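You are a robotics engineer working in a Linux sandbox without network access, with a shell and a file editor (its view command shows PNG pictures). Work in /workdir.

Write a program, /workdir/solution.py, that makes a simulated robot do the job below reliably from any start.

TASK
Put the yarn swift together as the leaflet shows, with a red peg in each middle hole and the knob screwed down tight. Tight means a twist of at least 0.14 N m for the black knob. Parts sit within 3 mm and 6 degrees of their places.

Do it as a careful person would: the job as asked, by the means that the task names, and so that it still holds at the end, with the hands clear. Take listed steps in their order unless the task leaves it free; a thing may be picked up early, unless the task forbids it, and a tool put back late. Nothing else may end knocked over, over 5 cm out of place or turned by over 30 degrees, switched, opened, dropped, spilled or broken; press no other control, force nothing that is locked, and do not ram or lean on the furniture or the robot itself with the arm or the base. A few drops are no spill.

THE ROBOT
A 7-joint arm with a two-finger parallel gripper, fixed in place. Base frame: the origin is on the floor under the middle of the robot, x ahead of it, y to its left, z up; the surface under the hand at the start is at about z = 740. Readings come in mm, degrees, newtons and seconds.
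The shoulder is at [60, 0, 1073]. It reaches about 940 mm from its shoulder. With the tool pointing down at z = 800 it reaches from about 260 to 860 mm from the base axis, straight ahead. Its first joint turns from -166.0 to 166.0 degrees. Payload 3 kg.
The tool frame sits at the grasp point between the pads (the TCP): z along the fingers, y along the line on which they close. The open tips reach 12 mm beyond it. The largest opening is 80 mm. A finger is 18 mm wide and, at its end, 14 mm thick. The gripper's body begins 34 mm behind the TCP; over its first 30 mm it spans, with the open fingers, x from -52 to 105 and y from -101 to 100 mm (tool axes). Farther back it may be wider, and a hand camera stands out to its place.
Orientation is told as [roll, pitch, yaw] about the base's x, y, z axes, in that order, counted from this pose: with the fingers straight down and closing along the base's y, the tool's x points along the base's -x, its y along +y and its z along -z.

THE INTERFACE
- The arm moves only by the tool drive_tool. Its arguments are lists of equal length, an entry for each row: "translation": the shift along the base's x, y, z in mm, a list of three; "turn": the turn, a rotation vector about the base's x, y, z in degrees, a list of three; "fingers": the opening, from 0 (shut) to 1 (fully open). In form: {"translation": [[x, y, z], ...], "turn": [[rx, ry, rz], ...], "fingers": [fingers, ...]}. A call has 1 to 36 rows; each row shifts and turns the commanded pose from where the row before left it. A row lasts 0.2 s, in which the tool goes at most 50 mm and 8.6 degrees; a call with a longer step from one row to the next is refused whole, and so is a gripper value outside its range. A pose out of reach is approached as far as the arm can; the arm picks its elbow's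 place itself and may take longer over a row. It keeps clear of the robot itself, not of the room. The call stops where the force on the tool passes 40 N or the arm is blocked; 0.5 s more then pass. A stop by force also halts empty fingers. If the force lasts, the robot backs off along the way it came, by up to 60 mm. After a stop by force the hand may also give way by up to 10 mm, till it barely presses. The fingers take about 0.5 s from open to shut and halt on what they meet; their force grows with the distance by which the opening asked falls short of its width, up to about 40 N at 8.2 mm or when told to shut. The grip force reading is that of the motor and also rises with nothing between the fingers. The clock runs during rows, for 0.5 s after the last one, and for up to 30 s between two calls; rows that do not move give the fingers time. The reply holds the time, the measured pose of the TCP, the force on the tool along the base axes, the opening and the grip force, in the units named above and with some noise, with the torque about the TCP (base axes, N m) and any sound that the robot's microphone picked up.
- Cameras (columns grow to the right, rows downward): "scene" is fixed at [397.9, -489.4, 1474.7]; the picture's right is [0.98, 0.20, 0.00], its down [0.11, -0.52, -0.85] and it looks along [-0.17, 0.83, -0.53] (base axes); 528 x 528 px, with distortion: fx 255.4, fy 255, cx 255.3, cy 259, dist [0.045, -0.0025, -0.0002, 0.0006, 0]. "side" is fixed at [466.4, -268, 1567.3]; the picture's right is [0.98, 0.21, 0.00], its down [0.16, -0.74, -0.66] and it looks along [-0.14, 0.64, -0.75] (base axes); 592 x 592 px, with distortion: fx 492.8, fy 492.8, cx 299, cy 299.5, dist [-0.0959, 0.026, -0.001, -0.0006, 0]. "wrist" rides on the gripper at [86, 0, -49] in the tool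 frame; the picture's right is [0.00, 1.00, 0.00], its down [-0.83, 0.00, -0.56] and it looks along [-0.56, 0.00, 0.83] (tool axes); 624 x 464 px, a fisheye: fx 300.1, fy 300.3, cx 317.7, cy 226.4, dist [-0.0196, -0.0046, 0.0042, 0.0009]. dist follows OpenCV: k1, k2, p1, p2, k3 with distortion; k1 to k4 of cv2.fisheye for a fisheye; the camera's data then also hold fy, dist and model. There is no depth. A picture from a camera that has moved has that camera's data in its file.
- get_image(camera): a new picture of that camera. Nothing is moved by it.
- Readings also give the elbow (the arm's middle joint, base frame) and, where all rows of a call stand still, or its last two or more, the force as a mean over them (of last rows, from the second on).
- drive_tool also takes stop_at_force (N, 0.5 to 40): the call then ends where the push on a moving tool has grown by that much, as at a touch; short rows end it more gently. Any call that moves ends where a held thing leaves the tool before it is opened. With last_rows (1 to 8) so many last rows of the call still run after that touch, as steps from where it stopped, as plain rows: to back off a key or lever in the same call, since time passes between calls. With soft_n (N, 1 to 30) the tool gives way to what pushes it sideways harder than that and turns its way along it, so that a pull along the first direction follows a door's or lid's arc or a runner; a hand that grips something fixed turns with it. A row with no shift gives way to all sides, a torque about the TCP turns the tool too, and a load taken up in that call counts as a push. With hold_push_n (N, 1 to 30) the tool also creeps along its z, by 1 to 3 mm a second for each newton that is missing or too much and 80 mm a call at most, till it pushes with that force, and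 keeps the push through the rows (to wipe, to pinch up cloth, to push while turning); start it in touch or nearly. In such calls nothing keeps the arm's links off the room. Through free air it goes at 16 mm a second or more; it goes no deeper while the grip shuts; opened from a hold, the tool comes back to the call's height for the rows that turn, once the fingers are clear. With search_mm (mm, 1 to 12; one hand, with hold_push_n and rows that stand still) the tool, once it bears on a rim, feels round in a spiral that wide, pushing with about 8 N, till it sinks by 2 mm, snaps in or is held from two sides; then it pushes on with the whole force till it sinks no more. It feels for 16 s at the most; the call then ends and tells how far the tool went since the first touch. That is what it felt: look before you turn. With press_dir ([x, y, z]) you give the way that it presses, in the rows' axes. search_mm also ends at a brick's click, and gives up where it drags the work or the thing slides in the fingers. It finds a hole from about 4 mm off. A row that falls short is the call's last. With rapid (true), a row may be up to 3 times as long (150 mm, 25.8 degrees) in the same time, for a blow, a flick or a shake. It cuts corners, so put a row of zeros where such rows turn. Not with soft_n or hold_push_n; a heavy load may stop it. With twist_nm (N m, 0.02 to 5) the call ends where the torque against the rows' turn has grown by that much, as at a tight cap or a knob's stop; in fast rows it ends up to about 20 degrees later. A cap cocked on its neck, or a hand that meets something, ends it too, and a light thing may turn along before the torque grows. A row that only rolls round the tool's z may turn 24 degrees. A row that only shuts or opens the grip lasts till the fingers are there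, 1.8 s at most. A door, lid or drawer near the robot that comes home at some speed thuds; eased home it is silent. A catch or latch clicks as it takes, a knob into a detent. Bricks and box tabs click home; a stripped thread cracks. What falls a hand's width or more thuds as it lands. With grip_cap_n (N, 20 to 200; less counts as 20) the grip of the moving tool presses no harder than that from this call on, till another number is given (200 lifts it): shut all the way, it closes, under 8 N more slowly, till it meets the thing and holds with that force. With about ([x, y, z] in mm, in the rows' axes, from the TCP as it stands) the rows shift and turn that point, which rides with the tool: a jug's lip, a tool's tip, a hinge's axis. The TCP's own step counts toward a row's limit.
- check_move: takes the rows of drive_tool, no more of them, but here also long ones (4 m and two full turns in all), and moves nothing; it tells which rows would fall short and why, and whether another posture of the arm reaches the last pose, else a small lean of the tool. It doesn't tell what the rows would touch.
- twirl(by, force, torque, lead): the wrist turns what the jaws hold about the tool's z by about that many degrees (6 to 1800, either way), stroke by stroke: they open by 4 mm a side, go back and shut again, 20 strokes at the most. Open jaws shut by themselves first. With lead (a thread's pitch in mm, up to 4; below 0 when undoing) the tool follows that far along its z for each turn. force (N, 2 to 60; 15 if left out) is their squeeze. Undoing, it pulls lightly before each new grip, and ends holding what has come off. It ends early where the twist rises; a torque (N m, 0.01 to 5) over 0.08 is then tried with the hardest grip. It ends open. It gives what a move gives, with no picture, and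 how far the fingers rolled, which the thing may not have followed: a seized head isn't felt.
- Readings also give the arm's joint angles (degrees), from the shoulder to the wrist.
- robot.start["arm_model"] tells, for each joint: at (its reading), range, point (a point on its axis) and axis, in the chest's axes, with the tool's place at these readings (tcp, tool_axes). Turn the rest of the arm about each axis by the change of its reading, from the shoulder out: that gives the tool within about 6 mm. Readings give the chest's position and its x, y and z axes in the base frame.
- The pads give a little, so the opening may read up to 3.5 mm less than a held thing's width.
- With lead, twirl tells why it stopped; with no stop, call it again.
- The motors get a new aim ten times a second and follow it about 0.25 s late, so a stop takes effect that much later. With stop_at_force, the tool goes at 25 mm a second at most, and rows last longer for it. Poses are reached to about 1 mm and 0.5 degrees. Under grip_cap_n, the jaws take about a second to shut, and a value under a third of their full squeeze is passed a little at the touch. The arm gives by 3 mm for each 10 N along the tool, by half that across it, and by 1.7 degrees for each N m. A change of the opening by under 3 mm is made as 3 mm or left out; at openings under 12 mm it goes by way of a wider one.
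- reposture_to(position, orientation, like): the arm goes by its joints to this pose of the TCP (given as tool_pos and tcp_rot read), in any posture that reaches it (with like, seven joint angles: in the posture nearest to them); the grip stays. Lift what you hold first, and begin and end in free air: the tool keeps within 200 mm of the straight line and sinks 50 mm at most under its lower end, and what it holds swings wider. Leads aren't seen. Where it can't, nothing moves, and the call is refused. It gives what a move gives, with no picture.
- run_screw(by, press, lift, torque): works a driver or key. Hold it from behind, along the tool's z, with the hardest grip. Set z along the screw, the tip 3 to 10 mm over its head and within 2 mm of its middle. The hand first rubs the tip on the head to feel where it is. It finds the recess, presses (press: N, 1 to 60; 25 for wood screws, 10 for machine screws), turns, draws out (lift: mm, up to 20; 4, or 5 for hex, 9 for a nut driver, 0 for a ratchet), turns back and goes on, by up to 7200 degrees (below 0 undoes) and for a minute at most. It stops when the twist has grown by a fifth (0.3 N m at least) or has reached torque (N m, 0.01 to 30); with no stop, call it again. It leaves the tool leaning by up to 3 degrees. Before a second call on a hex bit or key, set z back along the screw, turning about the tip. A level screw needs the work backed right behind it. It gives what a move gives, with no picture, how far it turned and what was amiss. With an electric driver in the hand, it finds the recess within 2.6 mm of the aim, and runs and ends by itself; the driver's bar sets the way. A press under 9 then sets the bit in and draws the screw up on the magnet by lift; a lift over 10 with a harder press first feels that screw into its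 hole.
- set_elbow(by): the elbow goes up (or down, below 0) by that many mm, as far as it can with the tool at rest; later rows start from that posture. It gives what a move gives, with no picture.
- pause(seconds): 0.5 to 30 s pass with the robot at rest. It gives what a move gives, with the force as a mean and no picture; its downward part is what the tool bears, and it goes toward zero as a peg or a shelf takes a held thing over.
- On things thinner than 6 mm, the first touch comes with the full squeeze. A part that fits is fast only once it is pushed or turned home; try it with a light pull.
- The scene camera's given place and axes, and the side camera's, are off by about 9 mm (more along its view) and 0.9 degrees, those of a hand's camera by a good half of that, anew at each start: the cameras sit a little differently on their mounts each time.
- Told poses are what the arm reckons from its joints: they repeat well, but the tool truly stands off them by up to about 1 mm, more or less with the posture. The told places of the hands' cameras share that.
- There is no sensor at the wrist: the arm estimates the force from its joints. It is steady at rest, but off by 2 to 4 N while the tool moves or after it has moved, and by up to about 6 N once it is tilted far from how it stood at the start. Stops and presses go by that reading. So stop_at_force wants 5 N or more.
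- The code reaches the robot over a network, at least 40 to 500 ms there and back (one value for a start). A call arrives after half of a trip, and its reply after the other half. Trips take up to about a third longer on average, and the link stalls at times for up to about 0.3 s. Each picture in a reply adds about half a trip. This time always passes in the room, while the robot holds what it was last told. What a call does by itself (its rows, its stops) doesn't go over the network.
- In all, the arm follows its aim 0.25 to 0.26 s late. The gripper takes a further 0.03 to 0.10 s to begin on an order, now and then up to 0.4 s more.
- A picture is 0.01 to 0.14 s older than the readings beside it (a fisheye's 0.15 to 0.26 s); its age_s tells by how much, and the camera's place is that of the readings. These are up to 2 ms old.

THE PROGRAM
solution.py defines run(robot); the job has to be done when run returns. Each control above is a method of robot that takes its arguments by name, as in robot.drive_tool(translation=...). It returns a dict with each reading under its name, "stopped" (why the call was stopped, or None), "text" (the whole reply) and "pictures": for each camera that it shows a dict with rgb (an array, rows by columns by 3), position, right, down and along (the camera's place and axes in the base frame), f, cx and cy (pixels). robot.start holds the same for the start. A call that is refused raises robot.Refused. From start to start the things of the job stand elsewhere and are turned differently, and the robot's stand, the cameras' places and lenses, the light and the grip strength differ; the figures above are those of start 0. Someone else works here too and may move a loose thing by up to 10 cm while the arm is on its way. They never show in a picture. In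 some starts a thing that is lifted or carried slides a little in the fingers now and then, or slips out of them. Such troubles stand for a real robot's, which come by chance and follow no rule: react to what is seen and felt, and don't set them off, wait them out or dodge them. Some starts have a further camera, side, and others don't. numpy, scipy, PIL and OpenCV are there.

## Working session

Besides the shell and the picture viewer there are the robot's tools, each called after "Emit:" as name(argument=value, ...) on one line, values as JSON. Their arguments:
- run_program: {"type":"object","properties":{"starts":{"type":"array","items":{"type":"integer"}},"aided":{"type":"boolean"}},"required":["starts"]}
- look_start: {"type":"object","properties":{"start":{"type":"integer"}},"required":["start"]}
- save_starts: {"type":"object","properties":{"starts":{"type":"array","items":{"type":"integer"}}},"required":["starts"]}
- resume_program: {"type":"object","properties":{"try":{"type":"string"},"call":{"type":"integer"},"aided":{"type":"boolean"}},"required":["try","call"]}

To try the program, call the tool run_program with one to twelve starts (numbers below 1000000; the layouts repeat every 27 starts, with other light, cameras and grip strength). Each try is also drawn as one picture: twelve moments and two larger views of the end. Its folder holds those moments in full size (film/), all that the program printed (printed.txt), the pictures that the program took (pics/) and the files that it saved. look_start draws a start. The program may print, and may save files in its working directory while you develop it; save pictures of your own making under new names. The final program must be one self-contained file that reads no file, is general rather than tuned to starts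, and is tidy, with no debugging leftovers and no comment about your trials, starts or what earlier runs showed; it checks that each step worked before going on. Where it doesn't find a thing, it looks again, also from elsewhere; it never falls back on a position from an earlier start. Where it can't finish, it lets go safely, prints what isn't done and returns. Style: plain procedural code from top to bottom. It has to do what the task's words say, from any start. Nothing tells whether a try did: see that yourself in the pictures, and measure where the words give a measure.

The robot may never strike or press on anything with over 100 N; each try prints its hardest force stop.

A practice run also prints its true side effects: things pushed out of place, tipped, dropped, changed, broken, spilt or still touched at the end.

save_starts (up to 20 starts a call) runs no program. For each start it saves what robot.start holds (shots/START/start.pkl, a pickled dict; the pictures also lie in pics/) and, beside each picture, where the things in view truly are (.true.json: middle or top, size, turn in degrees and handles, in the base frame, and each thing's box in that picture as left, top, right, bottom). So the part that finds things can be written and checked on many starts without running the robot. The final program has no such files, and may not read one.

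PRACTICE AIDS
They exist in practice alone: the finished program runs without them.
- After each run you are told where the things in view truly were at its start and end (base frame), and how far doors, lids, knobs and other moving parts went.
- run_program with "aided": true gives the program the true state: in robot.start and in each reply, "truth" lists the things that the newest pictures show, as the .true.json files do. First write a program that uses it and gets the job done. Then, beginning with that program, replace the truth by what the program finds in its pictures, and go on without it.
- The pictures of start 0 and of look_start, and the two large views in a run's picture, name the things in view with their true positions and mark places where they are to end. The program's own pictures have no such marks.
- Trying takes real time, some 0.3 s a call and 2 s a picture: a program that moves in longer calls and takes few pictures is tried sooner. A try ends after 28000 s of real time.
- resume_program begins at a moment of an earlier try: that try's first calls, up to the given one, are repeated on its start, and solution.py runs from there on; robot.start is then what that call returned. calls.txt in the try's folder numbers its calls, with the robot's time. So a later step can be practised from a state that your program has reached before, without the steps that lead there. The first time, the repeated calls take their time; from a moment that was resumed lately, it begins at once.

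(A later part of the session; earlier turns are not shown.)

View /workdir/runs/014_start2/film.png

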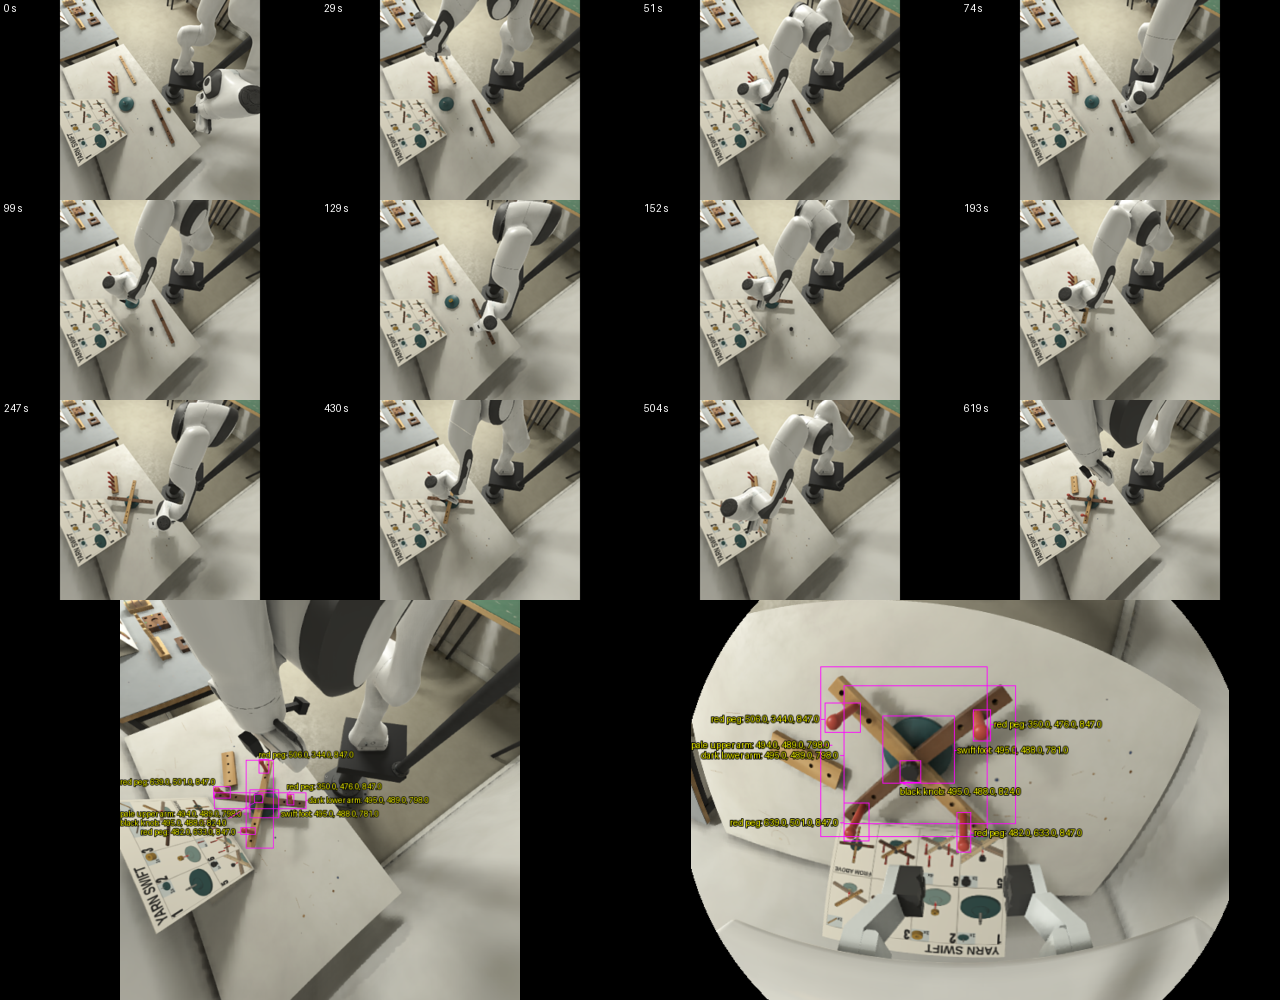

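```bash
cd /workdir && cat > dev/lg <<'EOF'
#!/bin/bash
# dev/lg run from to : log lines between call numbers
awk -v a=${2:-0} -v b=${3:-99999} '{n=substr($1,2)+0; if(n>=a&&n<=b) print}' /workdir/runs/$1/log.txt | sed 's/stopped in row/row/; s/  */ /g' | cut -c1-${4:-175}
EOF
chmod +x dev/lg; dev/lg 014_start2 126 148; for s in 0 1 2 3; do grep -h "feel\|== insert\|== shift" runs/014_start$s/log.txt | awk '{ if($4=="==") printf "\n%s %s: ",$5,$6; else {$1=$2=$3=$4=""; printf "%s",$0}}' | sed 's/  */ /g'; echo; done
```

```text
[126 p35 204s] > drive 13 12 [489.3, 557.7, 804.7] [-0.3, -0.3, 94.5] F [-1.9, -1.5, 3.4] gap 29.9 
[126 p35 204s] feel False [-0.4 -0.8 -1.7]
[126 p35 204s] == leave_seated pale arm 
[127 p35 205s] > drive 1 [489.1, 557.7, 803.7] [-0.3, -0.3, 94.5] F [-2.0, -1.7, 3.0] gap 49.9 
[128 p35 207s] > drive 6 [489.2, 557.1, 864.1] [-0.3, -0.3, 94.5] F [-1.7, 0.5, -0.4] gap 49.9 
[130 p36 208s] fit foot 1 q 0.84 [494.92 487.96 739.87 0.01 0.01 74.08] err [-0.1 -1. -0.1] tilt 0
[130 p36 208s] fit dark arm 1 q 0.85 [494.93 487.97 787.91 -0.04 0.13 4.91] err [ 1. -1. -0.1] tilt 0
[130 p36 208s] fit pale arm 1 q 0.86 [495.1 488.06 788.08 -0.96 0.13 94.71] err [-0.1 -0.9 0.1] tilt 0
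[130 p36 208s] == insert knob 
[130 p36 208s] == pick knob 
[130 p36 208s] plan_grip knob (np.float64(6.029025060907989), (0, 23, 0), 105) 0.1s
[130 p36 208s] route [[703, 52, 864, 0, 42], [703, 52, 864, 0, 42], [722, 74, 823, 0, 31], [722, 74, 823, 0, 31]] 0.0s
[131 p36 212s] > drive 8 [256.7, 694.1, 822.9] [0.1, 0.0, 105.0] F [-0.1, -1.6, 1.3] gap 52.8 
[133 p37 213s] fit knob 1 q 0.00 [256.92 694.37 740.1 -0. -0. 104.97] err [65.9 61.4 0.1] tilt 0
[133 p37 213s] !! Setback: the knob is no longer where it was
[133 p37 213s] == regroup
[133 p37 213s] route [[721, 74, 823, 0, 31], [721, 74, 823, 0, 31], [470, 18, 1150, 0, 0], [470, 18, 1150, 0, 0]] 0.1s
[134 p37 219s] > drive 22 [506.1, 147.8, 1150.4] [0.3, -0.1, 18.4] F [0.0, -1.2, 1.4] gap 52.8 
[136 p38 220s] route [[470, 18, 1150, 0, 0], [470, 18, 1150, 0, 0], [470, 48, 1150, 0, 0], [470, 48, 1150, 0, 0]] 0.0s
[137 p38 223s] > drive 8 [372.0, 351.2, 1149.2] [-0.1, -0.1, 48.0] F [-0.5, -1.9, 3.2] gap 52.8 
[139 p39 225s] route [[470, 48, 1149, 0, 0], [470, 48, 1149, 0, 0], [470, 78, 1150, 0, 0], [470, 78, 1150, 0, 0]] 0.0s
[140 p39 228s] > drive 8 [155.2, 460.8, 1150.3] [0.0, 0.2, 78.3] F [0.9, -0.1, 0.4] gap 52.8 
[142 p40 229s] fit foot 3 q 0.94 [494.34 487. 739.12 0. 0.01 74.15] 
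[142 p40 229s] fit leaflet 3 q 0.93 [612.84 641.27 739.84 -0. 0. -39.12] 
[142 p40 229s] fit peg block 3 q 0.93 [722.9 341.33 738.23 0. -0. 114.52] 
[142 p40 229s] stencil ['black'] [(0.88, [192.0, 628.0, 0.0]), (0.68, [840.0, -208.0, 0.0]), (0.61, [884.0, -244.0, 0.0])]
[142 p40 229s] fit knob 3 q 0.75 [190.64 630.68 739.71 -0. 0. 0.31] 
[142 p40 229s] fit knob 3 q 0.35 [ 853.35 -219.12 740. -0. -0. 0.2 ] 
[142 p40 229s] fit knob 3 q 0.30 [ 887.52 -245.55 739.76 0. 0. 0.22] 
[142 p40 229s] == insert knob 
[142 p40 229s] == pick knob 
[142 p40 229s] plan_grip knob (np.float64(5.571345871401723), (0, 23, 0), 105) 0.1s
[142 p40 229s] route [[470, 78, 1150, 0, 0], [470, 78, 1150, 0, 0], [644, 78, 823, 0, 27], [644, 78, 823, 0, 27]] 0.0s
[143 p40 234s] > drive 11 [190.3, 630.3, 822.3] [0.0, 0.0, 105.4] F [-0.3, -1.5, 1.9] gap 52.8 
[145 p41 235s] fit knob 1 q 0.78 [191.09 632.03 739.97 -0. -0. 105.31] err [ 0.1 -1. -0. ] tilt 0
[146 p41 237s] > drive 2 [191.3, 632.8, 803.6] [0.0, 0.0, 105.4] F [0.0, -1.0, 3.5] gap 52.8 
[147 p41 241s] > drive 13 9 [191.9, 632.1, 763.1] [0.0, 0.0, 105.4] F [-1.8, -1.2, 3.3] gap 52.8 
[147 p41 241s] feel False [-0.8 -0.1 -0.1]

insert collar: False [-0.1 0.4 -1. ] False [ 0.2 -0.4 -1.7]
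shift knob: False [-0.2 -0.2 -0.1] True [-0.1 -1.3 -4.5]
insert dark: False [-0.3 0.4 -0. ] False [ 0.7 0.1 -1.9]
insert pale: False [-0.1 0.1 -1.2] False [-0.2 -0. -1.4]
insert knob: False [-0.2 0.5 -0.1] True [ 0.2 -0.7 -5.5] True [ 0.4 -0.1 -1.6]
insert peg: False [-0.4 0.4 -0.1] False [ 0.4 -0.8 -0.1]
insert peg: False [-0.4 0.1 0.3] False [ 0.3 0.3 -0.4]
insert peg: False [-0.4 -0.2 0.6] False [ 0.3 -0.1 -0.1]
insert peg: False [-0.3 -0.1 0.1] False [-0.2 0.1 0.1]

shift foot: False [-0.9 -0.3 0.4] True [ 0. 0.1 -4.3]
insert collar: False [-0. -0.1 -0.5] False [-0.1 -0. -1.3]
insert dark: False [ 0.3 -0.1 -0.2] False [ 0.6 0. -1.7]
insert pale: False [ 0.3 -0.7 -0.5] False [-0.2 0.1 -1.9]
insert knob: False [ 0.7 -0.3 -0.1] False [ 0.4 -0.3 -1.5]
insert peg: False [ 0.1 -0. 0.1] False [ 0.5 -0.3 0.1]
insert peg: False [-0.6 -0.2 -0.2] False [ 0.6 0.5 -0.6]
insert peg: False [ 0. 0.4 -0.8] False [-0.8 0.6 -0.3]
insert peg: False [ 0.4 -0.8 -0.1] False [ 0.3 -0.7 -0.1]

shift foot: False [-0.3 0.1 -0.3] True [ 0. 0.1 -4.8]
insert collar: False [-0.6 -0. -0.6] False [-0.2 -0.2 -1.9]
insert dark: False [0.1 0.4 0.5] False [ 0.4 -0.3 -2.2]
insert pale: False [ 0.4 -0.3 -0.1] False [-0.4 -0.8 -1.7]
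insert knob: 
insert knob: False [-0.8 -0.1 -0.1] True [-0.1 -0.5 -1.8]
insert peg: False [ 0.2 0.6 -0.1] False [ 0.1 -0.3 -0.7]
insert peg: False [ 0.2 0.2 -0.4] False [ 0.9 -0.1 0.1]
insert peg: False [-0.7 -0.2 -0.5] False [ 0.5 -0.3 -0.5]
insert peg: False [-0.2 -0.5 -0.4] False [-0.4 -0.6 -0.6]

shift foot: False [-0.1 0.2 0.3] True [ 0.2 0.5 -4.7]
insert collar: False [-0.1 -0.2 0.2] False [-0.1 -0.1 -1.3]
shift knob: False [ 0.1 0.5 -0.8] True [-0.6 -0.6 -4.5]
insert dark: False [ 0.1 -0.1 -0.6] False [ 0.7 0.8 -2.2]
insert pale: False [ 0.8 -1. 0.5] False [ 0.2 -0.1 -1.5]
insert knob: False [ 0.3 -0.3 -0.4] True [ 0.6 0.2 -1.7]
insert peg: False [ 0.2 0.1 -0.2] False [ 0.3 -0.1 -1. ]
insert peg: False [-0.4 -0.1 -1. ] False [-0.9 0.6 -0.7]
insert peg: False [-0.2 -0.1 -0.4] False [ 0.3 0.3 -0.1]
insert peg: False [ 0.2 -0.1 0.7] False [ 0.7 0.9 -0.2]
```

```bash
cd /workdir && wc -l src/*.py && cat dev/build.sh && cat src/1_model.py src/2_vision.py
```

```text
  234 src/1_model.py
  288 src/2_vision.py
  154 src/3_motion.py
   91 src/4_finding.py
  160 src/5_handling.py
   77 src/6_room.py
  138 src/7_job.py
   77 src/debug.py
 1219 total
#!/bin/bash
cd /workdir; cat src/[0-9]_*.py > dev/sol.py
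if [ "$1" = debug ]; then cat dev/sol.py src/debug.py > solution.py; elif [ "$1" = final ]; then cp dev/sol.py solution.py; fi
"""Put the yarn swift together: collar, dark arm, pale arm and knob on the foot, then the pegs.

Every thing is modelled as a few convex pieces. The same pieces are fitted to the edges in the
wrist camera's pictures, tell what hides what, and keep the hand clear of obstacles.
Lengths are in mm, angles in degrees, and poses are 4 x 4 matrices.
"""
import itertools
from types import SimpleNamespace

import cv2
import numpy as np
from numpy.linalg import inv, norm
from scipy.spatial import ConvexHull, cKDTree
from scipy.spatial.transform import Rotation

# ---------------------------------------------------------------- geometry


def pose(x=0.0, y=0.0, z=0.0, roll=0.0, pitch=0.0, yaw=0.0):
    matrix = np.eye(4)
    matrix[:3, :3] = Rotation.from_euler("xyz", [roll, pitch, yaw], degrees=True).as_matrix()
    matrix[:3, 3] = x, y, z
    return matrix


def angles(matrix):
    """Roll, pitch and yaw of a pose."""
    return np.degrees([np.arctan2(matrix[2, 1], matrix[2, 2]),
                       np.arctan2(-matrix[2, 0], np.hypot(matrix[0, 0], matrix[1, 0])),
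                       np.arctan2(matrix[1, 0], matrix[0, 0])])


def place(matrix, points):
    return np.asarray(points, float) @ matrix[:3, :3].T + matrix[:3, 3]


def raised(matrix, height):
    return pose(z=height) @ matrix


def levelled(matrix, height=0.0):
    """The pose stood upright about the point at this height on its z axis."""
    return pose(*place(matrix, (0, 0, height)), yaw=angles(matrix)[2]) @ pose(z=-height)


def lean(matrix):
    return np.degrees(np.arccos(np.clip(matrix[2, 2], -1, 1)))


def motion(six):
    """The pose for a shift (first three values) and a rotation vector (last three)."""
    matrix = pose(*six[:3])
    matrix[:3, :3] = Rotation.from_rotvec(six[3:], degrees=True).as_matrix()
    return matrix


def difference(start, end):
    """The shift and the rotation vector, along the base's axes, from one pose to another."""
    turn = Rotation.from_matrix(end[:3, :3] @ start[:3, :3].T)
    return end[:3, 3] - start[:3, 3], turn.as_rotvec(degrees=True)


def unit(vectors):
    return vectors / np.maximum(norm(vectors, axis=-1, keepdims=True), 1e-9)


def convex(colour, corners, spacing=8):
    """A convex piece: its mesh, its bounding planes and points spread over its skin."""
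    hull = ConvexHull(np.array(corners, float))
    walls, low, high = np.unique(hull.equations.round(6), axis=0), hull.min_bound, hull.max_bound
    grid = np.stack(np.meshgrid(*[np.linspace(a, b, int((b - a) / spacing) + 2)
                                  for a, b in zip(low, high)]), -1).reshape(-1, 3)
    depths = grid @ walls[:, :3].T + walls[:, 3]
    depth, normal = depths.max(1), walls[depths.argmax(1), :3]
    points = (grid - depth[:, None] * normal)[abs(depth) < spacing / 2]
    return SimpleNamespace(colour=colour, hull=hull, walls=walls, skin=points,
                           middle=(low + high) / 2, half=(high - low) / 2)


def box(colour, xs, ys, zs, bevel=0.0, spacing=8):
    corners = np.array(list(itertools.product(xs, ys, zs)), float)
    inward = bevel * np.sign(corners.mean(0) - corners)
    return convex(colour, np.concatenate([corners + inward * (1 - axis) for axis in np.eye(3)]), spacing)


def lathe(colour, profile, x=0.0):
    """A round piece from (radius, height) pairs."""
    sides = 72 if profile[0][0] > 60 else 32
    return convex(colour, [(x + r * np.cos(a), r * np.sin(a), z) for r, z in profile
                           for a in np.arange(sides) * 2 * np.pi / sides])


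def hole(x, z, radius=5.15):
    return lathe("hole", [(radius, z), (radius, z + 0.05)], x)


def drawing(colour, x, y, width, height):
    """An oval printed on the leaflet's slanted face."""
    rim = [(x + width / 2 * np.cos(a), y + height / 2 * np.sin(a), z)
           for z in (0.2, 0.4) for a in np.arange(24) * np.pi / 12]
    return convex(colour, place(pose(y=-1.4, roll=60.5), rim), 30)


class Thing:
    """A rigid thing with its pose. It rides on its base, if it has one."""

    def __init__(self, name, pieces, at=np.eye(4), base=None, **traits):
        vars(self).update(traits, name=name, pieces=pieces, pose=at, base=base, known=False)


class Setback(Exception):
    """A try at a step has failed."""


def skin(item):
    return place(item.pose, np.concatenate([piece.skin for piece in item.pieces]))


# ---------------------------------------------------------------- the kit and the hand

ARM_HOLES = (-180, -145, -110, 110, 145, 180)
MIDDLE_HOLES = (-145, 145)
BLOCK_HOLES = (-75, -25, 25, 75)
ACROSS = (-14.9, 14.9)

FOOT = [lathe("teal", [(69, 0), (70, 11), (69, 13.6), (30, 29)]),
        lathe("teal", [(29, 27), (22.4, 34)]),
        lathe("steel", [(5, 34), (5, 66), (4, 81)])]
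COLLAR = [lathe("brass", [(17.9, 0), (18.2, 14)]), hole(0, 14, 5.8)]
DARK_ARM = [box("dark", (-205, -15.2), ACROSS, (0, 20), 0.7),
            box("dark", (15.2, 205), ACROSS, (0, 20), 0.7),
            box("notch", (-30, 30), (-14.8, 14.8), (0.1, 10), 0.7),
            *[hole(x, 20) for x in ARM_HOLES]]
PALE_ARM = [box("pale", (-205, -15.2), ACROSS, (0, 20), 0.7),
            box("pale", (15.2, 205), ACROSS, (0, 20), 0.7),
            box("pale", (-17, 17), ACROSS, (10, 20), 0.7),
            *[hole(x, 20) for x in (0, *ARM_HOLES)]]
KNOB = [lathe("black", [(10.1, 0), (11, 10)]),
        lathe("black", [(11, 9), (15.9, 13.3), (16.6, 26.5), (13.9, 30)])]
PEG = [lathe("tenon", [(4, 0), (4.7, 1.5), (4.7, 15)]),
       lathe("red", [(7.5, 14.5), (7.95, 90)]),
       lathe("red", [(8, 87.3), (10.8, 94.3), (10.85, 102.6), (9.8, 104.7), (5.2, 108)])]
BLOCK = [box("pale", (-100, 100), (-30, 30), (0, 18), 0.9)]
LEAFLET = [convex("paper", [(x, y, z) for x in (-210, 210)
                            for y, z in ((-1, 0), (149, 265), (195, 0))], 12),
           drawing("teal", -151, 187, 90, 54), drawing("faded", -50, 170, 66, 39),
           drawing("faded", 51, 176, 37, 22), drawing("brass", -50, 204, 18, 15),
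           drawing("brass", -15, 261, 25, 21), drawing("black", -115, 130, 21, 22),
           drawing("black", -151, 73, 16, 17)]

PALM = [convex("hand", [(x, y, z) for y in (-102, 102)
                        for x, z in ((-52, -34), (15, -34), (33, -40), (33, -100), (-52, -100))]),
        box("hand", (33, 105), (-24, 24), (-90, -34)),
        box("hand", (-52, 52), (-52, 52), (-200, -100))]
FINGER = [box("pad", (-9.5, 9.5), (0, 14.5), (-6, 12)),
          convex("hand", [(x, y, z) for x in (-10, 10)
                          for y, z in ((7, -6), (15, -6), (29, -24), (29, -36), (12, -36))])]
SHOULDER = np.array([60.0, 0.0, 1073.0])
TRUNK = Thing("robot", [box("robot", (-130, 130), (-130, 130), (-350, 150), spacing=25)], pose(*SHOULDER))
DOWN = pose(pitch=180)

# Colours as log(red / green), log(green / blue) and a quarter of the log brightness,
# all taken against the table top.
COLOURS = {"table": (0, 0, -0.05), "teal": (-0.36, -0.05, -0.15), "faded": (-0.14, -0.01, -0.07),
           "brass": (0.21, 0.72, -0.14), "dark": (0.28, 0.25, -0.19), "pale": (0.2, 0.34, -0.05),
           "red": (0.68, 0.13, -0.16), "black": (0, -0.02, -0.29)}
EDGE_COLOURS = {**COLOURS, "notch": (0.28, 0.25, -0.27), "tenon": (0.24, 0.36, -0.14)}

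# How far a pose may be off in x, y, z and about these axes.
SLIDING = (8, 8, 1, 0.02, 0.02, 5)
SLIDING_ROUND = (8, 8, 1, 0.02, 0.02, 0.01)
LEANING = (0.5, 0.5, 0.5, 6, 6, 0.01)
ROCKING = (0.02, 0.02, 0.5, 2, 2, 2)
NOTCHED = (0.1, 0.1, 0.2, 0.3, 0.3, 1)
GRIPPED = (4, 0.7, 3, 0.4, 5, 0.5)

state = SimpleNamespace()


def lay_out_kit():
    """Enter the things of the job in the state, all still to be found.

    A stencil is a plan of rounded bars (x, y, length, width) of some colours at a height. Turns
    are the yaws that leave a thing as it is. A grip is the TCP's place (x, z) in its frame.
    """
    round_one = dict(yaws=[0], turns=range(0, 360, 15))
    long_one = dict(yaws=range(0, 180, 3), turns=(0, 180))
    arm = dict(long_one, width=30, grips=[(35, 17), (70, 17), (-35, 17), (100, 17)])
    state.foot = Thing("foot", FOOT, **round_one, width=10, grips=[(0, 64)],
                       stencil=(["teal"], 12, [(0, 0, 136, 136)]))
    state.collar = Thing("collar", COLLAR, **round_one, width=36, grips=[(0, 17)],
                         stencil=(["brass"], 10, [(0, 0, 34, 34)]))
    state.dark = Thing("dark arm", DARK_ARM, **arm, play=ROCKING, stencil=(["dark"], 14, [(0, 0, 410, 28)]))
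    state.pale = Thing("pale arm", PALE_ARM, **arm, play=NOTCHED, stencil=(["pale"], 18, [(0, 0, 410, 28)]))
    state.knob = Thing("knob", KNOB, **round_one, width=32, grips=[(0, 23)],
                       stencil=(["black"], 22, [(0, 0, 30, 30)]))
    state.block = Thing("peg block", BLOCK, **long_one, stencil=(["pale", "red"], 14, [(0, 0, 200, 56)]))
    state.leaflet = Thing("leaflet", LEAFLET, yaws=range(0, 360, 4), stencil=(
        ["teal", "faded"], 155, [(-153, 100, 90, 70), (-50, 74, 64, 54), (51, 83, 36, 30), (151, 80, 32, 28)]))
    state.pegs = [Thing(f"peg {n}", PEG, pose(x, 0, 5), state.block, **round_one, width=16, grips=[(0, 79)],
                        play=LEANING, stencil=(["red"], 10, [(0, 0, 94, 17)])) for n, x in enumerate(BLOCK_HOLES, 1)]
    state.things = [state.foot, state.dark, state.pale, state.leaflet, state.block, state.collar,
                    state.knob, *state.pegs]


def family(item):
    """A thing and all that rides on it."""
    return [item] + [member for rider in state.things if rider.base is item for member in family(rider)]


def put(item, at):
    """Give a thing a new pose. What rides on it goes along."""
    change = at @ inv(item.pose)
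    for member in family(item):
        member.pose = change @ member.pose


def others(*items):
    """All things whose place is known, but for these, their riders and what the hand holds."""
    left_out = [member for item in (*items, state.held) if item for member in family(item)]
    return [member for item in state.things if item.known and not item.base
            for member in family(item) if member not in left_out]


def hand(tool, gap):
    """The hand as things, with the fingers this far apart."""
    return [Thing("palm", PALM, tool), Thing("finger", FINGER, tool @ pose(y=gap / 2)),
            Thing("finger", FINGER, tool @ pose(y=-gap / 2, yaw=180))]


def load(tool):
    """What the hand holds, as it would be with the tool at this pose."""
    return [Thing(item.name, item.pieces, tool @ inv(state.tool) @ item.pose)
            for item in (family(state.held) if state.held else [])]


# ---------------------------------------------------------------- pictures


def camera_pose(picture):
    matrix = pose(*picture["position"])
    axes = np.column_stack([picture["right"], picture["down"], picture["along"]])
    matrix[:3, :3] = Rotation.from_matrix(axes).as_matrix()
    return matrix


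def develop(picture):
    """A wrist picture, balanced against the table top, with the hand as it took it."""
    rgb = np.asarray(picture["rgb"], np.float32)
    coarse = rgb[::6, ::6].reshape(-1, 3)
    rgb = rgb / np.median(coarse[coarse.min(1) >= np.percentile(coarse.min(1), 55)], 0)
    light = cv2.morphologyEx(cv2.medianBlur(rgb.min(2), 5), cv2.MORPH_CLOSE, np.ones((61, 61)))
    light = np.maximum(cv2.blur(light, (21, 21)), 0.3)
    logs = np.log(cv2.GaussianBlur(rgb, (0, 0), 0.7) + 0.05)
    hue = np.dstack([logs[..., 0] - logs[..., 1], logs[..., 1] - logs[..., 2], logs.mean(2) / 4])
    level = hue - np.log(light)[..., None] * np.float32([0, 0, 0.25])
    label = np.argmin([np.square(level - np.float32(colour)).sum(2) for colour in COLOURS.values()], 0)
    return SimpleNamespace(lens=picture, rgb=rgb ** 2.2, hue=hue, label=label.astype(np.uint8),
                           tool=state.tool, gap=state.gap, load=load(state.tool))


def eye(view):
    return view.tool @ state.mount


def project(view, points):
    x, y, z = place(inv(eye(view)), points).T
    off_axis = np.hypot(x, y) + 1e-9
    angle = np.arctan2(off_axis, z)
    scale = angle * np.polyval([*view.lens["dist"][::-1], 1], np.minimum(angle, 1.3) ** 2) / off_axis
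    return np.column_stack([view.lens["cx"] + view.lens["f"] * x * scale,
                            view.lens["cy"] + view.lens["fy"] * y * scale])


def in_frame(view, pixels):
    rows, columns = view.rgb.shape[:2]
    inside = ((pixels > 4) & (pixels < (columns - 5, rows - 5))).all(1)
    return inside & (norm(pixels - (view.lens["cx"], view.lens["cy"]), axis=1) < 0.5 * columns)


def sample(image, pixels):
    return cv2.remap(image, pixels.astype(np.float32), None, cv2.INTER_LINEAR,
                     borderMode=cv2.BORDER_REPLICATE)


def cast(origin, rays, things):
    """For each ray: the distance to the first piece it meets, that piece's colour and owner."""
    nearest = np.full(len(rays), np.inf)
    colour, owner = np.full(len(rays), "table"), np.full(len(rays), -1)
    for index, item in enumerate(things):
        start, ways = place(inv(item.pose), origin), rays @ item.pose[:3, :3]
        for piece in item.pieces:
            to_middle = piece.middle - start
            close = np.flatnonzero(to_middle @ to_middle - (ways @ to_middle) ** 2
                                   < piece.half @ piece.half)
            if len(close):
                slope = ways[close] @ piece.walls[:, :3].T + 1e-12
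                reach = -(piece.walls[:, :3] @ start + piece.walls[:, 3]) / slope
                enter = np.where(slope < 0, reach, -np.inf).max(1)
                leave = np.where(slope > 0, reach, np.inf).min(1)
                met = (enter > 0) & (enter < leave) & (enter < nearest[close])
                nearest[close[met]] = enter[met]
                colour[close[met]], owner[close[met]] = piece.colour, index
    return nearest, colour, owner


def outline(piece, start, pitch):
    """Points on a piece's outline as seen from start, a pitch (radians) apart, with normals."""
    hull = piece.hull
    facing = hull.equations[:, :3] @ start + hull.equations[:, 3] > 0
    face, side = np.nonzero(facing[:, None] & ~facing[hull.neighbors])
    a, b = (hull.points[hull.simplices[face, (side + k) % 3]] - start for k in (1, 2))
    normal = unit(np.cross(a, b))
    normal *= np.sign(normal @ (start - piece.middle))[:, None]
    spans = norm(unit(a) - unit(b), axis=1)
    ends = np.cumsum(spans)
    marks = np.arange(pitch / 2, spans.sum(), pitch)
    edge = np.searchsorted(ends, marks)
    share = (ends[edge] - marks) / spans[edge]
    weight_a, weight_b = share / norm(a[edge], axis=1), (1 - share) / norm(b[edge], axis=1)
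    share = (weight_a / (weight_a + weight_b))[:, None]
    return start + share * a[edge] + (1 - share) * b[edge], normal[edge]


def expected_edges(view, item, around):
    """Where a thing's outline should show.

    Gives points, outward normals, the changes of colour, and which points are inner details.
    """
    origin, pixel = eye(view)[:3, 3], 1 / view.lens["f"]
    start = place(inv(item.pose), origin)
    found = [outline(piece, start, pixel * (2 if piece.colour == "hole" else 4))
             for piece in item.pieces]
    own = np.concatenate([[piece.colour] * len(points)
                          for piece, (points, _) in zip(item.pieces, found)])
    points = place(item.pose, np.concatenate([points for points, _ in found]))
    normals = np.concatenate([normals for _, normals in found]) @ item.pose[:3, :3].T
    keep = in_frame(view, project(view, points)) & np.isin(own, [*COLOURS, "notch", "hole"])
    points, normals, own = points[keep], normals[keep], own[keep]
    rays, distance = unit(points - origin), norm(points - origin, axis=1)
    fingers = hand(view.tool, view.gap)
    things = [item, *fingers, *[other for other in around + view.load if other.name != item.name]]
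    _, inner, owner = cast(origin, rays - normals * pixel, things)
    behind, outer, _ = cast(origin, rays + 3 * normals * pixel, things)
    keep = (owner == 0) & (inner == own) & (outer != own) & (behind > distance - 10)
    keep &= ~np.isin(outer, ["pad", "hole", "steel"])
    beside, part, _ = cast(origin, rays + 6 * normals * pixel, fingers)
    keep &= beside > distance + np.where(part == "pad", 60, -15)
    change = [(0, 0, -1) if a == "hole"
              else np.subtract(EDGE_COLOURS[a], EDGE_COLOURS.get(b, COLOURS["table"]))
              for a, b in zip(own[keep], outer[keep])]
    detail = (own == "hole") | np.isin(outer, ["notch", "tenon"])
    return points[keep], normals[keep], unit(np.reshape(change, (-1, 3))), detail[keep]


def seen_edges(view, item, around, reach):
    """Search across the expected outline for the real one.

    Gives, for the outer outline and for the details: the points, how each one's pixel moves across
    the outline per mm, how many pixels outward the real edge lies, and whether one was found.
    """
    points, normals, change, detail = expected_edges(view, item, around)
    if not len(points):
        return []
    pixels = project(view, points)
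    tangents = np.cross(normals, unit(points - eye(view)[:3, 3]))
    along, outward = unit(project(view, points + tangents) - pixels), project(view, points + normals) - pixels
    across = outward - along * (outward * along).sum(1, keepdims=True)
    slopes, across = normals * norm(across, axis=1, keepdims=True), unit(across)
    steps = np.arange(-reach - 1.5, reach + 2, 0.5)
    signal = np.einsum("psc,pc->ps", sample(view.hue, pixels[:, None] + steps[:, None] * across[:, None]), change)
    drop = signal[:, :-6] - signal[:, 6:]
    best = (drop * (1 - 0.4 * (steps[3:-3] / reach) ** 2)).argmax(1)
    found = (drop[np.arange(len(best)), best] > 0.045) & (best > 0) & (best < drop.shape[1] - 1)
    offset = steps[3:-3][best]
    for _ in range(2):
        window = offset[:, None] + np.linspace(-2.25, 2.25, 10)
        colours = sample(view.rgb, pixels[:, None] + window[..., None] * across[:, None])
        contrast = colours[:, 0] - colours[:, -1]
        share = np.einsum("psc,pc->ps", colours - colours[:, -1:], contrast)
        share /= (contrast ** 2).sum(1, keepdims=True) + 1e-9
        offset = offset + np.clip(0.5 * share.clip(0, 1).sum(1) - 2.5, -0.75, 0.75)
    return [(points[part], slopes[part], offset[part], found[part]) for part in (~detail, detail)]


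def levers(frame, points, slopes):
    """How the edges' pixels move with a shift and a turn along the axes of a frame."""
    points, slopes = place(inv(frame), points), slopes @ frame[:3, :3]
    return np.c_[slopes, np.radians(np.cross(points, slopes))]


def solve(blocks, stiffness, moved, reach):
    """One robust least-squares step from blocks of edges, and how well the blocks then agree."""
    step = np.zeros(len(moved))
    for width in (0.6 * reach, 0.3 * reach, 0.3 * reach):
        normal, pull = stiffness, -stiffness @ moved
        for rows, offset, found in blocks:
            # The edges of one thing err together, so their joint weight is capped.
            weight = found * min(4, 120 / (found.sum() + 1))
            weighted = rows.T * weight / (1 + ((offset - rows @ step) / width) ** 2) ** 2
            normal, pull = normal + weighted @ rows, pull + weighted @ offset
        step = np.linalg.solve(normal, pull)
    counts = np.array([len(found) for _, _, found in blocks])
    agree = np.array([(found & (abs(offset - rows @ step) < 1.3)).sum() for rows, offset, found in blocks])
    say = np.minimum(counts, 30)
    return step, (agree / np.maximum(counts, 1)) @ say / (say.sum() + 4)


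def fit(item, views, play, frame=None, reaches=(12, 8, 5, 3, 3)):
    """Fit the pose of a thing, with its riders, to the pictures.

    play tells how far it may be off along and about the axes of the frame (by default, level axes
    through the thing's origin). Gives the share of its outline that is confirmed.
    """
    start, members = item.pose, family(item)
    frame = levelled(start) if frame is None else frame
    around = others(item) + ([] if item is state.held else members)
    stiffness, moved = np.diag(1 / np.square(play)), np.zeros(6)
    for reach in reaches:
        blocks = [(levers(frame, points, slopes), offset, found) for view in views for member in members
                  for points, slopes, offset, found in seen_edges(view, member, around, reach)]
        step, confirmed = solve(blocks, stiffness, moved, reach)
        moved += step
        put(item, frame @ motion(moved) @ inv(frame) @ start)
    return confirmed


def fit_from(starts, item, views, *how):
    """Fit a thing from one starting pose after another, and keep the best fit."""
    best = (-1, None)
    for start in starts:
        put(item, start)
        confirmed = fit(item, views, *how)
        if confirmed > best[0] + 0.03:
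            best = confirmed, item.pose
        if confirmed > 0.65:
            break
    put(item, best[1])
    return best[0]


def calibrate(views, items, reaches):
    """Fit the camera's mount and the table's height, together with things standing on the table.

    Gives the share of their outlines that is confirmed.
    """
    play = np.r_[6, 6, 10, 1, 1, 1, 1, np.tile([30, 30, 10], len(items)),
                 np.tile([0.5, 0.5, 0.5, 0.1, 0.1, 0.1], len(views))]
    first_view = 7 + 3 * len(items)
    stiffness, moved = np.diag(1 / np.square(play)), np.zeros(len(play))
    mount, table = state.mount, state.table
    starts, tools = [item.pose for item in items], [view.tool for view in views]
    for reach in reaches:
        blocks = []
        for (v, view), (i, item) in itertools.product(enumerate(views), enumerate(items)):
            for points, slopes, offset, found in seen_edges(view, item, others(), reach):
                rows = np.zeros((len(points), len(play)))
                rows[:, :6], rows[:, 6] = -levers(eye(view), points, slopes), slopes[:, 2]
                rows[:, 7 + 3 * i + np.arange(3)] = levers(item.pose, points, slopes)[:, [0, 1, 5]]
                rows[:, first_view + 6 * v + np.arange(6)] = -levers(view.tool, points, slopes)
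                blocks.append((rows, offset, found))
        step, confirmed = solve(blocks, stiffness, moved, reach)
        moved += step
        state.mount, state.table = mount @ motion(moved[:6]), table + moved[6]
        for item, start, (x, y, yaw) in zip(items, starts, moved[7:first_view].reshape(-1, 3)):
            item.pose = start @ pose(x, y, moved[6], yaw=yaw)
        for view, tool, six in zip(views, tools, moved[first_view:].reshape(-1, 6)):
            view.tool = tool @ motion(six)
    for view, tool in zip(views, tools):
        view.tool = tool
    return confirmed


def colour_map(views, colours, height, grid, hiding):
    """A plan of the plane at this height: the share of pictures that show these colours there."""
    points = np.c_[grid.reshape(-1, 2), np.full(grid[..., 0].size, height)]
    shown, seen = np.zeros(len(points)), np.zeros(len(points))
    for view in views:
        pixels, origin = project(view, points), eye(view)[:3, 3]
        index = np.flatnonzero(in_frame(view, pixels))
        rays = points[index] - origin
        in_front = hand(view.tool, view.gap) + view.load + hiding
        index = index[cast(origin, unit(rays), in_front)[0] > norm(rays, axis=1)]
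        column, row = pixels[index].round().astype(int).T
        seen[index] += 1
        shown[index] += np.isin(view.label[row, column], [list(COLOURS).index(c) for c in colours])
    return (shown / (seen + 0.2)).reshape(grid.shape[:2]).astype(np.float32)


def stencil_matches(views, stencil, yaws, hiding, count):
    """The best places (score, pose on the table) for a stencil."""
    (colours, height, bars), cell = stencil, 4
    xs, ys = np.arange(-400, 1200, cell), np.arange(-1100, 1100, cell)
    grid = np.stack(np.meshgrid(xs, ys, indexing="ij"), -1)
    plan = colour_map(views, colours, state.table + height, grid, hiding)
    size = int(max(np.hypot(abs(x) + length / 2, y) + width / 2 + 20 for x, y, length, width in bars) / cell)
    u, v = np.mgrid[-size:size + 1, -size:size + 1] * cell
    scores = np.empty((len(yaws), *plan.shape), np.float32)
    for score, yaw in zip(scores, np.radians(yaws)):
        along, across = u * np.cos(yaw) + v * np.sin(yaw), v * np.cos(yaw) - u * np.sin(yaw)
        out = np.min([np.hypot(np.maximum(abs(along - x) - (length - width) / 2, 0), across - y) - width / 2
                      for x, y, length, width in bars], 0)
        inside, ring = out < 0, (out > 10) & (out < 22)
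        score[:] = cv2.filter2D(plan, -1, inside / inside.sum() - ring / ring.sum())
    best, matches = scores.max(0), []
    for _ in range(count):
        i, j = np.unravel_index(best.argmax(), best.shape)
        matches.append((best[i, j], pose(xs[i], ys[j], state.table, yaw=yaws[scores[:, i, j].argmax()])))
        best[norm(grid - grid[i, j], axis=2) < 40] = -1
    return matches


def find(item, views):
    """Search the pictures for a thing that stands on the table."""
    best = (0, item.pose)
    for score, at in stencil_matches(views, item.stencil, item.yaws, others(item), 3):
        put(item, at)
        confirmed = fit(item, views, SLIDING)
        if score > 0.3 and confirmed > 0.5 and score + confirmed > best[0]:
            best = score + confirmed, item.pose
    put(item, best[1])
    item.known = best[0] > 0
```

```bash
cd /workdir && cat src/3_motion.py src/4_finding.py
```

```text
# ---------------------------------------------------------------- moving

FAR = 40.0
HOVER = 60


def polar(tool):
    """A tool pose as distance and bearing from the shoulder, height, roll, pitch and relative yaw."""
    x, y, _ = tool[:3, 3] - SHOULDER
    bearing = np.degrees(np.arctan2(y, x))
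    roll, pitch, yaw = angles(tool @ DOWN)
    return np.array([np.hypot(x, y), bearing, tool[2, 3], roll, pitch, (yaw - bearing + 135) % 360 - 135])


def from_polar(distance, bearing, z, roll=0.0, pitch=0.0, yaw=0.0):
    return pose(*SHOULDER[:2], yaw=bearing) @ pose(distance, 0, z, roll, pitch, yaw) @ DOWN


def spare_reach(tool):
    """How far the arm is from being stretched out."""
    axis = tool[:3, 2]
    inward = SHOULDER - place(tool, (0, 0, -207))
    to_shoulder = inward - 88 * unit(inward - axis * (inward @ axis))
    return 719.4 - norm(to_shoulder)


def clearances(movers, things):
    """How near the movers come to each of the things."""
    skins = [skin(item) for item in things]
    points = np.concatenate(skins)
    gaps = np.full(len(points), FAR)
    for mover in movers:
        local = place(inv(mover.pose), points)
        for piece in mover.pieces:
            close = np.flatnonzero((abs(local - piece.middle) < piece.half + FAR).all(1))
            depth = (local[close] @ piece.walls[:, :3].T + piece.walls[:, 3]).max(1)
            gaps[close] = np.minimum(gaps[close], depth)
    return np.minimum.reduceat(gaps, np.cumsum([0] + [len(points) for points in skins[:-1]]))


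def height_over_table(things):
    return min(place(item.pose, piece.hull.points)[:, 2].min()
               for item in things for piece in item.pieces) - state.table


def way(start, end, step, turn=7.0):
    """Tool poses from one polar pose to another, in steps of no more than these."""
    change = end - start
    length = norm([change[0], np.radians(change[1]) * max(start[0], end[0]), change[2]])
    turning = norm([change[3], change[4], change[1] + change[5]])
    count = int(max(length / step, turning / turn)) + 1
    return [from_polar(*between) for between in np.linspace(start, end, count + 1)[1:]]


def set_tool(tool):
    if state.held:
        put(state.held, tool @ inv(state.tool) @ state.held.pose)
    state.tool = tool


def read(reply):
    """Take in the readings of a reply. Gives the reason why the call was stopped, if it was."""
    set_tool(pose(*reply["tool_pos"], *reply["tcp_rot"]) @ DOWN)
    state.gap = reply["finger_gap"]
    if state.held and state.gap < state.held.width / 2:
        lost, state.held = state.held, None
        lost.known = False
        raise Setback(f"the {lost.name} is not in the fingers")
    return reply["stopped"]


def drive(poses, **options):
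    """Take the tool through these poses, one in each row. Gives the reason for a stop, if any."""
    steps = [difference(a, b) for a, b in zip([state.tool, *poses], poses)]
    for first in range(0, len(steps), 36):
        rows = steps[first:first + 36]
        stopped = read(state.robot.drive_tool(
            translation=[shift.tolist() for shift, _ in rows], turn=[turn.tolist() for _, turn in rows],
            fingers=[state.opening / 80] * len(rows), **options))
        if stopped:
            return stopped
    return None


def open_to(opening):
    state.opening = opening
    drive([state.tool])


def move(goal, step=12):
    """Go straight to a pose nearby."""
    stopped = drive(way(polar(state.tool), polar(goal), step, 3))
    if stopped:
        raise Setback(f"a short move was stopped: {stopped}")


def feel(goal, force):
    """Go to a pose nearby, ever more slowly, and stop at a touch. Tells whether there was one."""
    start, end = polar(state.tool), polar(goal)
    near = end + (start - end) * min(1, 8 / (norm(difference(state.tool, goal)[0]) + 1e-6))
    return bool(drive(way(start, near, 5, 2) + way(near, end, 1.5, 1), stop_at_force=force))


def route(goal):
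    """Polar corners of a low and short way to a pose that stays in reach and clear of all things."""
    start, end, around = polar(state.tool), polar(goal), [TRUNK, *others()]
    best = (2, None)
    for lift, inward in sorted(itertools.product((0, 25, 50, 90, 140, 200, 280), (0, 100, 220)), key=sum):
        level = min(start[2], end[2]) + lift
        first, last = (np.r_[at[:2], max(at[2], level), at[3:]] for at in (start, end))
        inner = [np.r_[max(at[0] - inward, 400), at[1:]] for at in (first, last) if inward]
        corners = [first, *inner, last]
        least = FAR
        for tool in [from_polar(*first)] + [tool for a, b in zip(corners, corners[1:]) for tool in way(a, b, 25, 5)]:
            movers = hand(tool, max(state.gap, state.opening)) + load(tool)
            least = min(least, 5 * spare_reach(tool), 3 * height_over_table(movers), *clearances(movers, around))
            if least <= best[0]:
                break
        else:
            best = least, [start, *corners, end]
        if best[0] >= 20:
            break
    if not best[1]:
        raise Setback("there is no free way")
    return best[1]


def travel(goal):
    """Go to a pose, over or around whatever is in the way."""
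    corners, poses = route(goal), []
    for a, b in zip(corners, corners[1:]):
        if norm(b - a) > 0.01:
            leg = way(a, b, *((25, 5) if state.held else (40, 7)))
            poses += leg + leg[-1:]
    stopped = drive(poses)
    if stopped:
        raise Setback(f"the arm was stopped on its way: {stopped}")


def look():
    """Let the arm settle and take a picture."""
    read(state.robot.pause(seconds=0.5))
    picture = state.robot.get_image(camera="wrist")["pictures"]["wrist"]
    if state.mount is None:
        state.mount = state.told_mount = inv(state.tool) @ camera_pose(picture)
    set_tool(camera_pose(picture) @ inv(state.told_mount))
    return develop(picture)


def look_from(tool):
    travel(tool)
    return look()


# ---------------------------------------------------------------- finding and checking things


def overview(bearing, distance=470):
    return look_from(from_polar(distance, np.clip(bearing, -70, 130), state.table + 410))


def survey():
    """Find the large parts, calibrate the camera on them, and find everything else."""
    large, views = [state.foot, state.dark, state.pale], []
    state.mount, state.table = state.told_mount, 740.0

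    def spot(item):
        score, at = stencil_matches(views, item.stencil, item.yaws, [], 1)[0]
        put(item, at)
        item.known = score > 0.5
        return item.known

    for bearing in (polar(state.tool)[1], 45, 0, 90, -45):
        views.append(overview(bearing))
        if spot(state.foot):
            break
    middle, side = polar(state.foot.pose)[1], np.sign(polar(state.tool)[1] - polar(state.foot.pose)[1])
    views = [overview(middle + side * offset) for offset in (32, 0, -32)]
    for offset in (-64, 64):
        if not all([spot(item) for item in large]):
            views.append(overview(middle + side * offset))
    if not all([spot(item) for item in large]):
        raise Setback("the foot and the two arms are not all in sight")
    calibrate(views, large, (14, 10, 7, 5, 4))
    for item in (state.leaflet, state.block):
        find(item, views)

    distance, bearing = polar(state.pale.pose)[:2]
    near = [look_from(from_polar(min(distance, 680), bearing, state.table + 160, 0, pitch, yaw))
            for pitch, yaw in ((0, -90), (25, 90))]
    if calibrate(views + near, large, (14, 10, 7, 5, 4, 3, 3)) < 0.8:
        raise Setback("the pictures do not agree with one another")
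    take_stock(views)
    state.ground = ConvexHull(np.concatenate([skin(item)[:, :2] for item in others()]))


def confirm(item, views):
    """Fit a thing that stands on the table anew. Tells whether it is still about where it was."""
    crossed = state.dark in family(item)[1:]
    starts = [levelled(item.pose) @ pose(yaw=spin)
              for spin in ((0, 10, -10, 25, -25, 45, -45, 65, -65, 90) if crossed else [0])]
    return fit_from(starts, item, views, SLIDING if crossed or len(item.yaws) > 1 else SLIDING_ROUND) > 0.5


def take_stock(views):
    """Check where all things stand. Search for those that have moved, with more pictures if need be."""
    loose = [item for item in state.things if not item.base and item is not state.held]
    for item in loose:
        item.known = item.known and confirm(item, views)
    middle = polar(state.foot.pose)[1]
    for offset, distance in ((-20, 600), (20, 600), (55, 520), (-55, 520), (0, 400), (None, None)):
        for item in loose:
            if not item.known:
                find(item, views)
        missing = [item.name for item in loose if not item.known]
        if not missing:
            return
        if distance:
            views = views + [overview(middle + offset, distance)]
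    raise Setback("not in sight: " + ", ".join(missing))


def sight(item, view):
    """Fit a thing, and what it stands on, to a close picture."""
    if item.base:
        sight(item.base, view)
        if fit(item, [view], item.play) < 0.5:
            raise Setback(f"the {item.name} is not as it was")
    elif not confirm(item, [view]):
        item.known = False
        raise Setback(f"the {item.name} is no longer where it was")


def check_hold(view):
    """See how the held thing lies in the fingers."""
    item = state.held
    slides = [motion([x, 0, z, 0, pitch, 0])
              for x, z, pitch in ((0, 0, 0), (0, 7, 0), (7, 0, 0), (-7, 0, 0), (0, 0, 12), (0, 0, -12))]
    local = inv(state.tool @ DOWN) @ item.pose
    centred = DOWN @ pose(local[0, 3], 0, local[2, 3], pitch=angles(local)[1])
    starts = [state.tool @ slide @ centred for slide in slides]
    if fit_from(starts, item, [view], GRIPPED, state.tool, (28, 16, 9, 5, 3, 3)) < 0.5:
        raise Setback(f"the {item.name} cannot be made out in the fingers")
```

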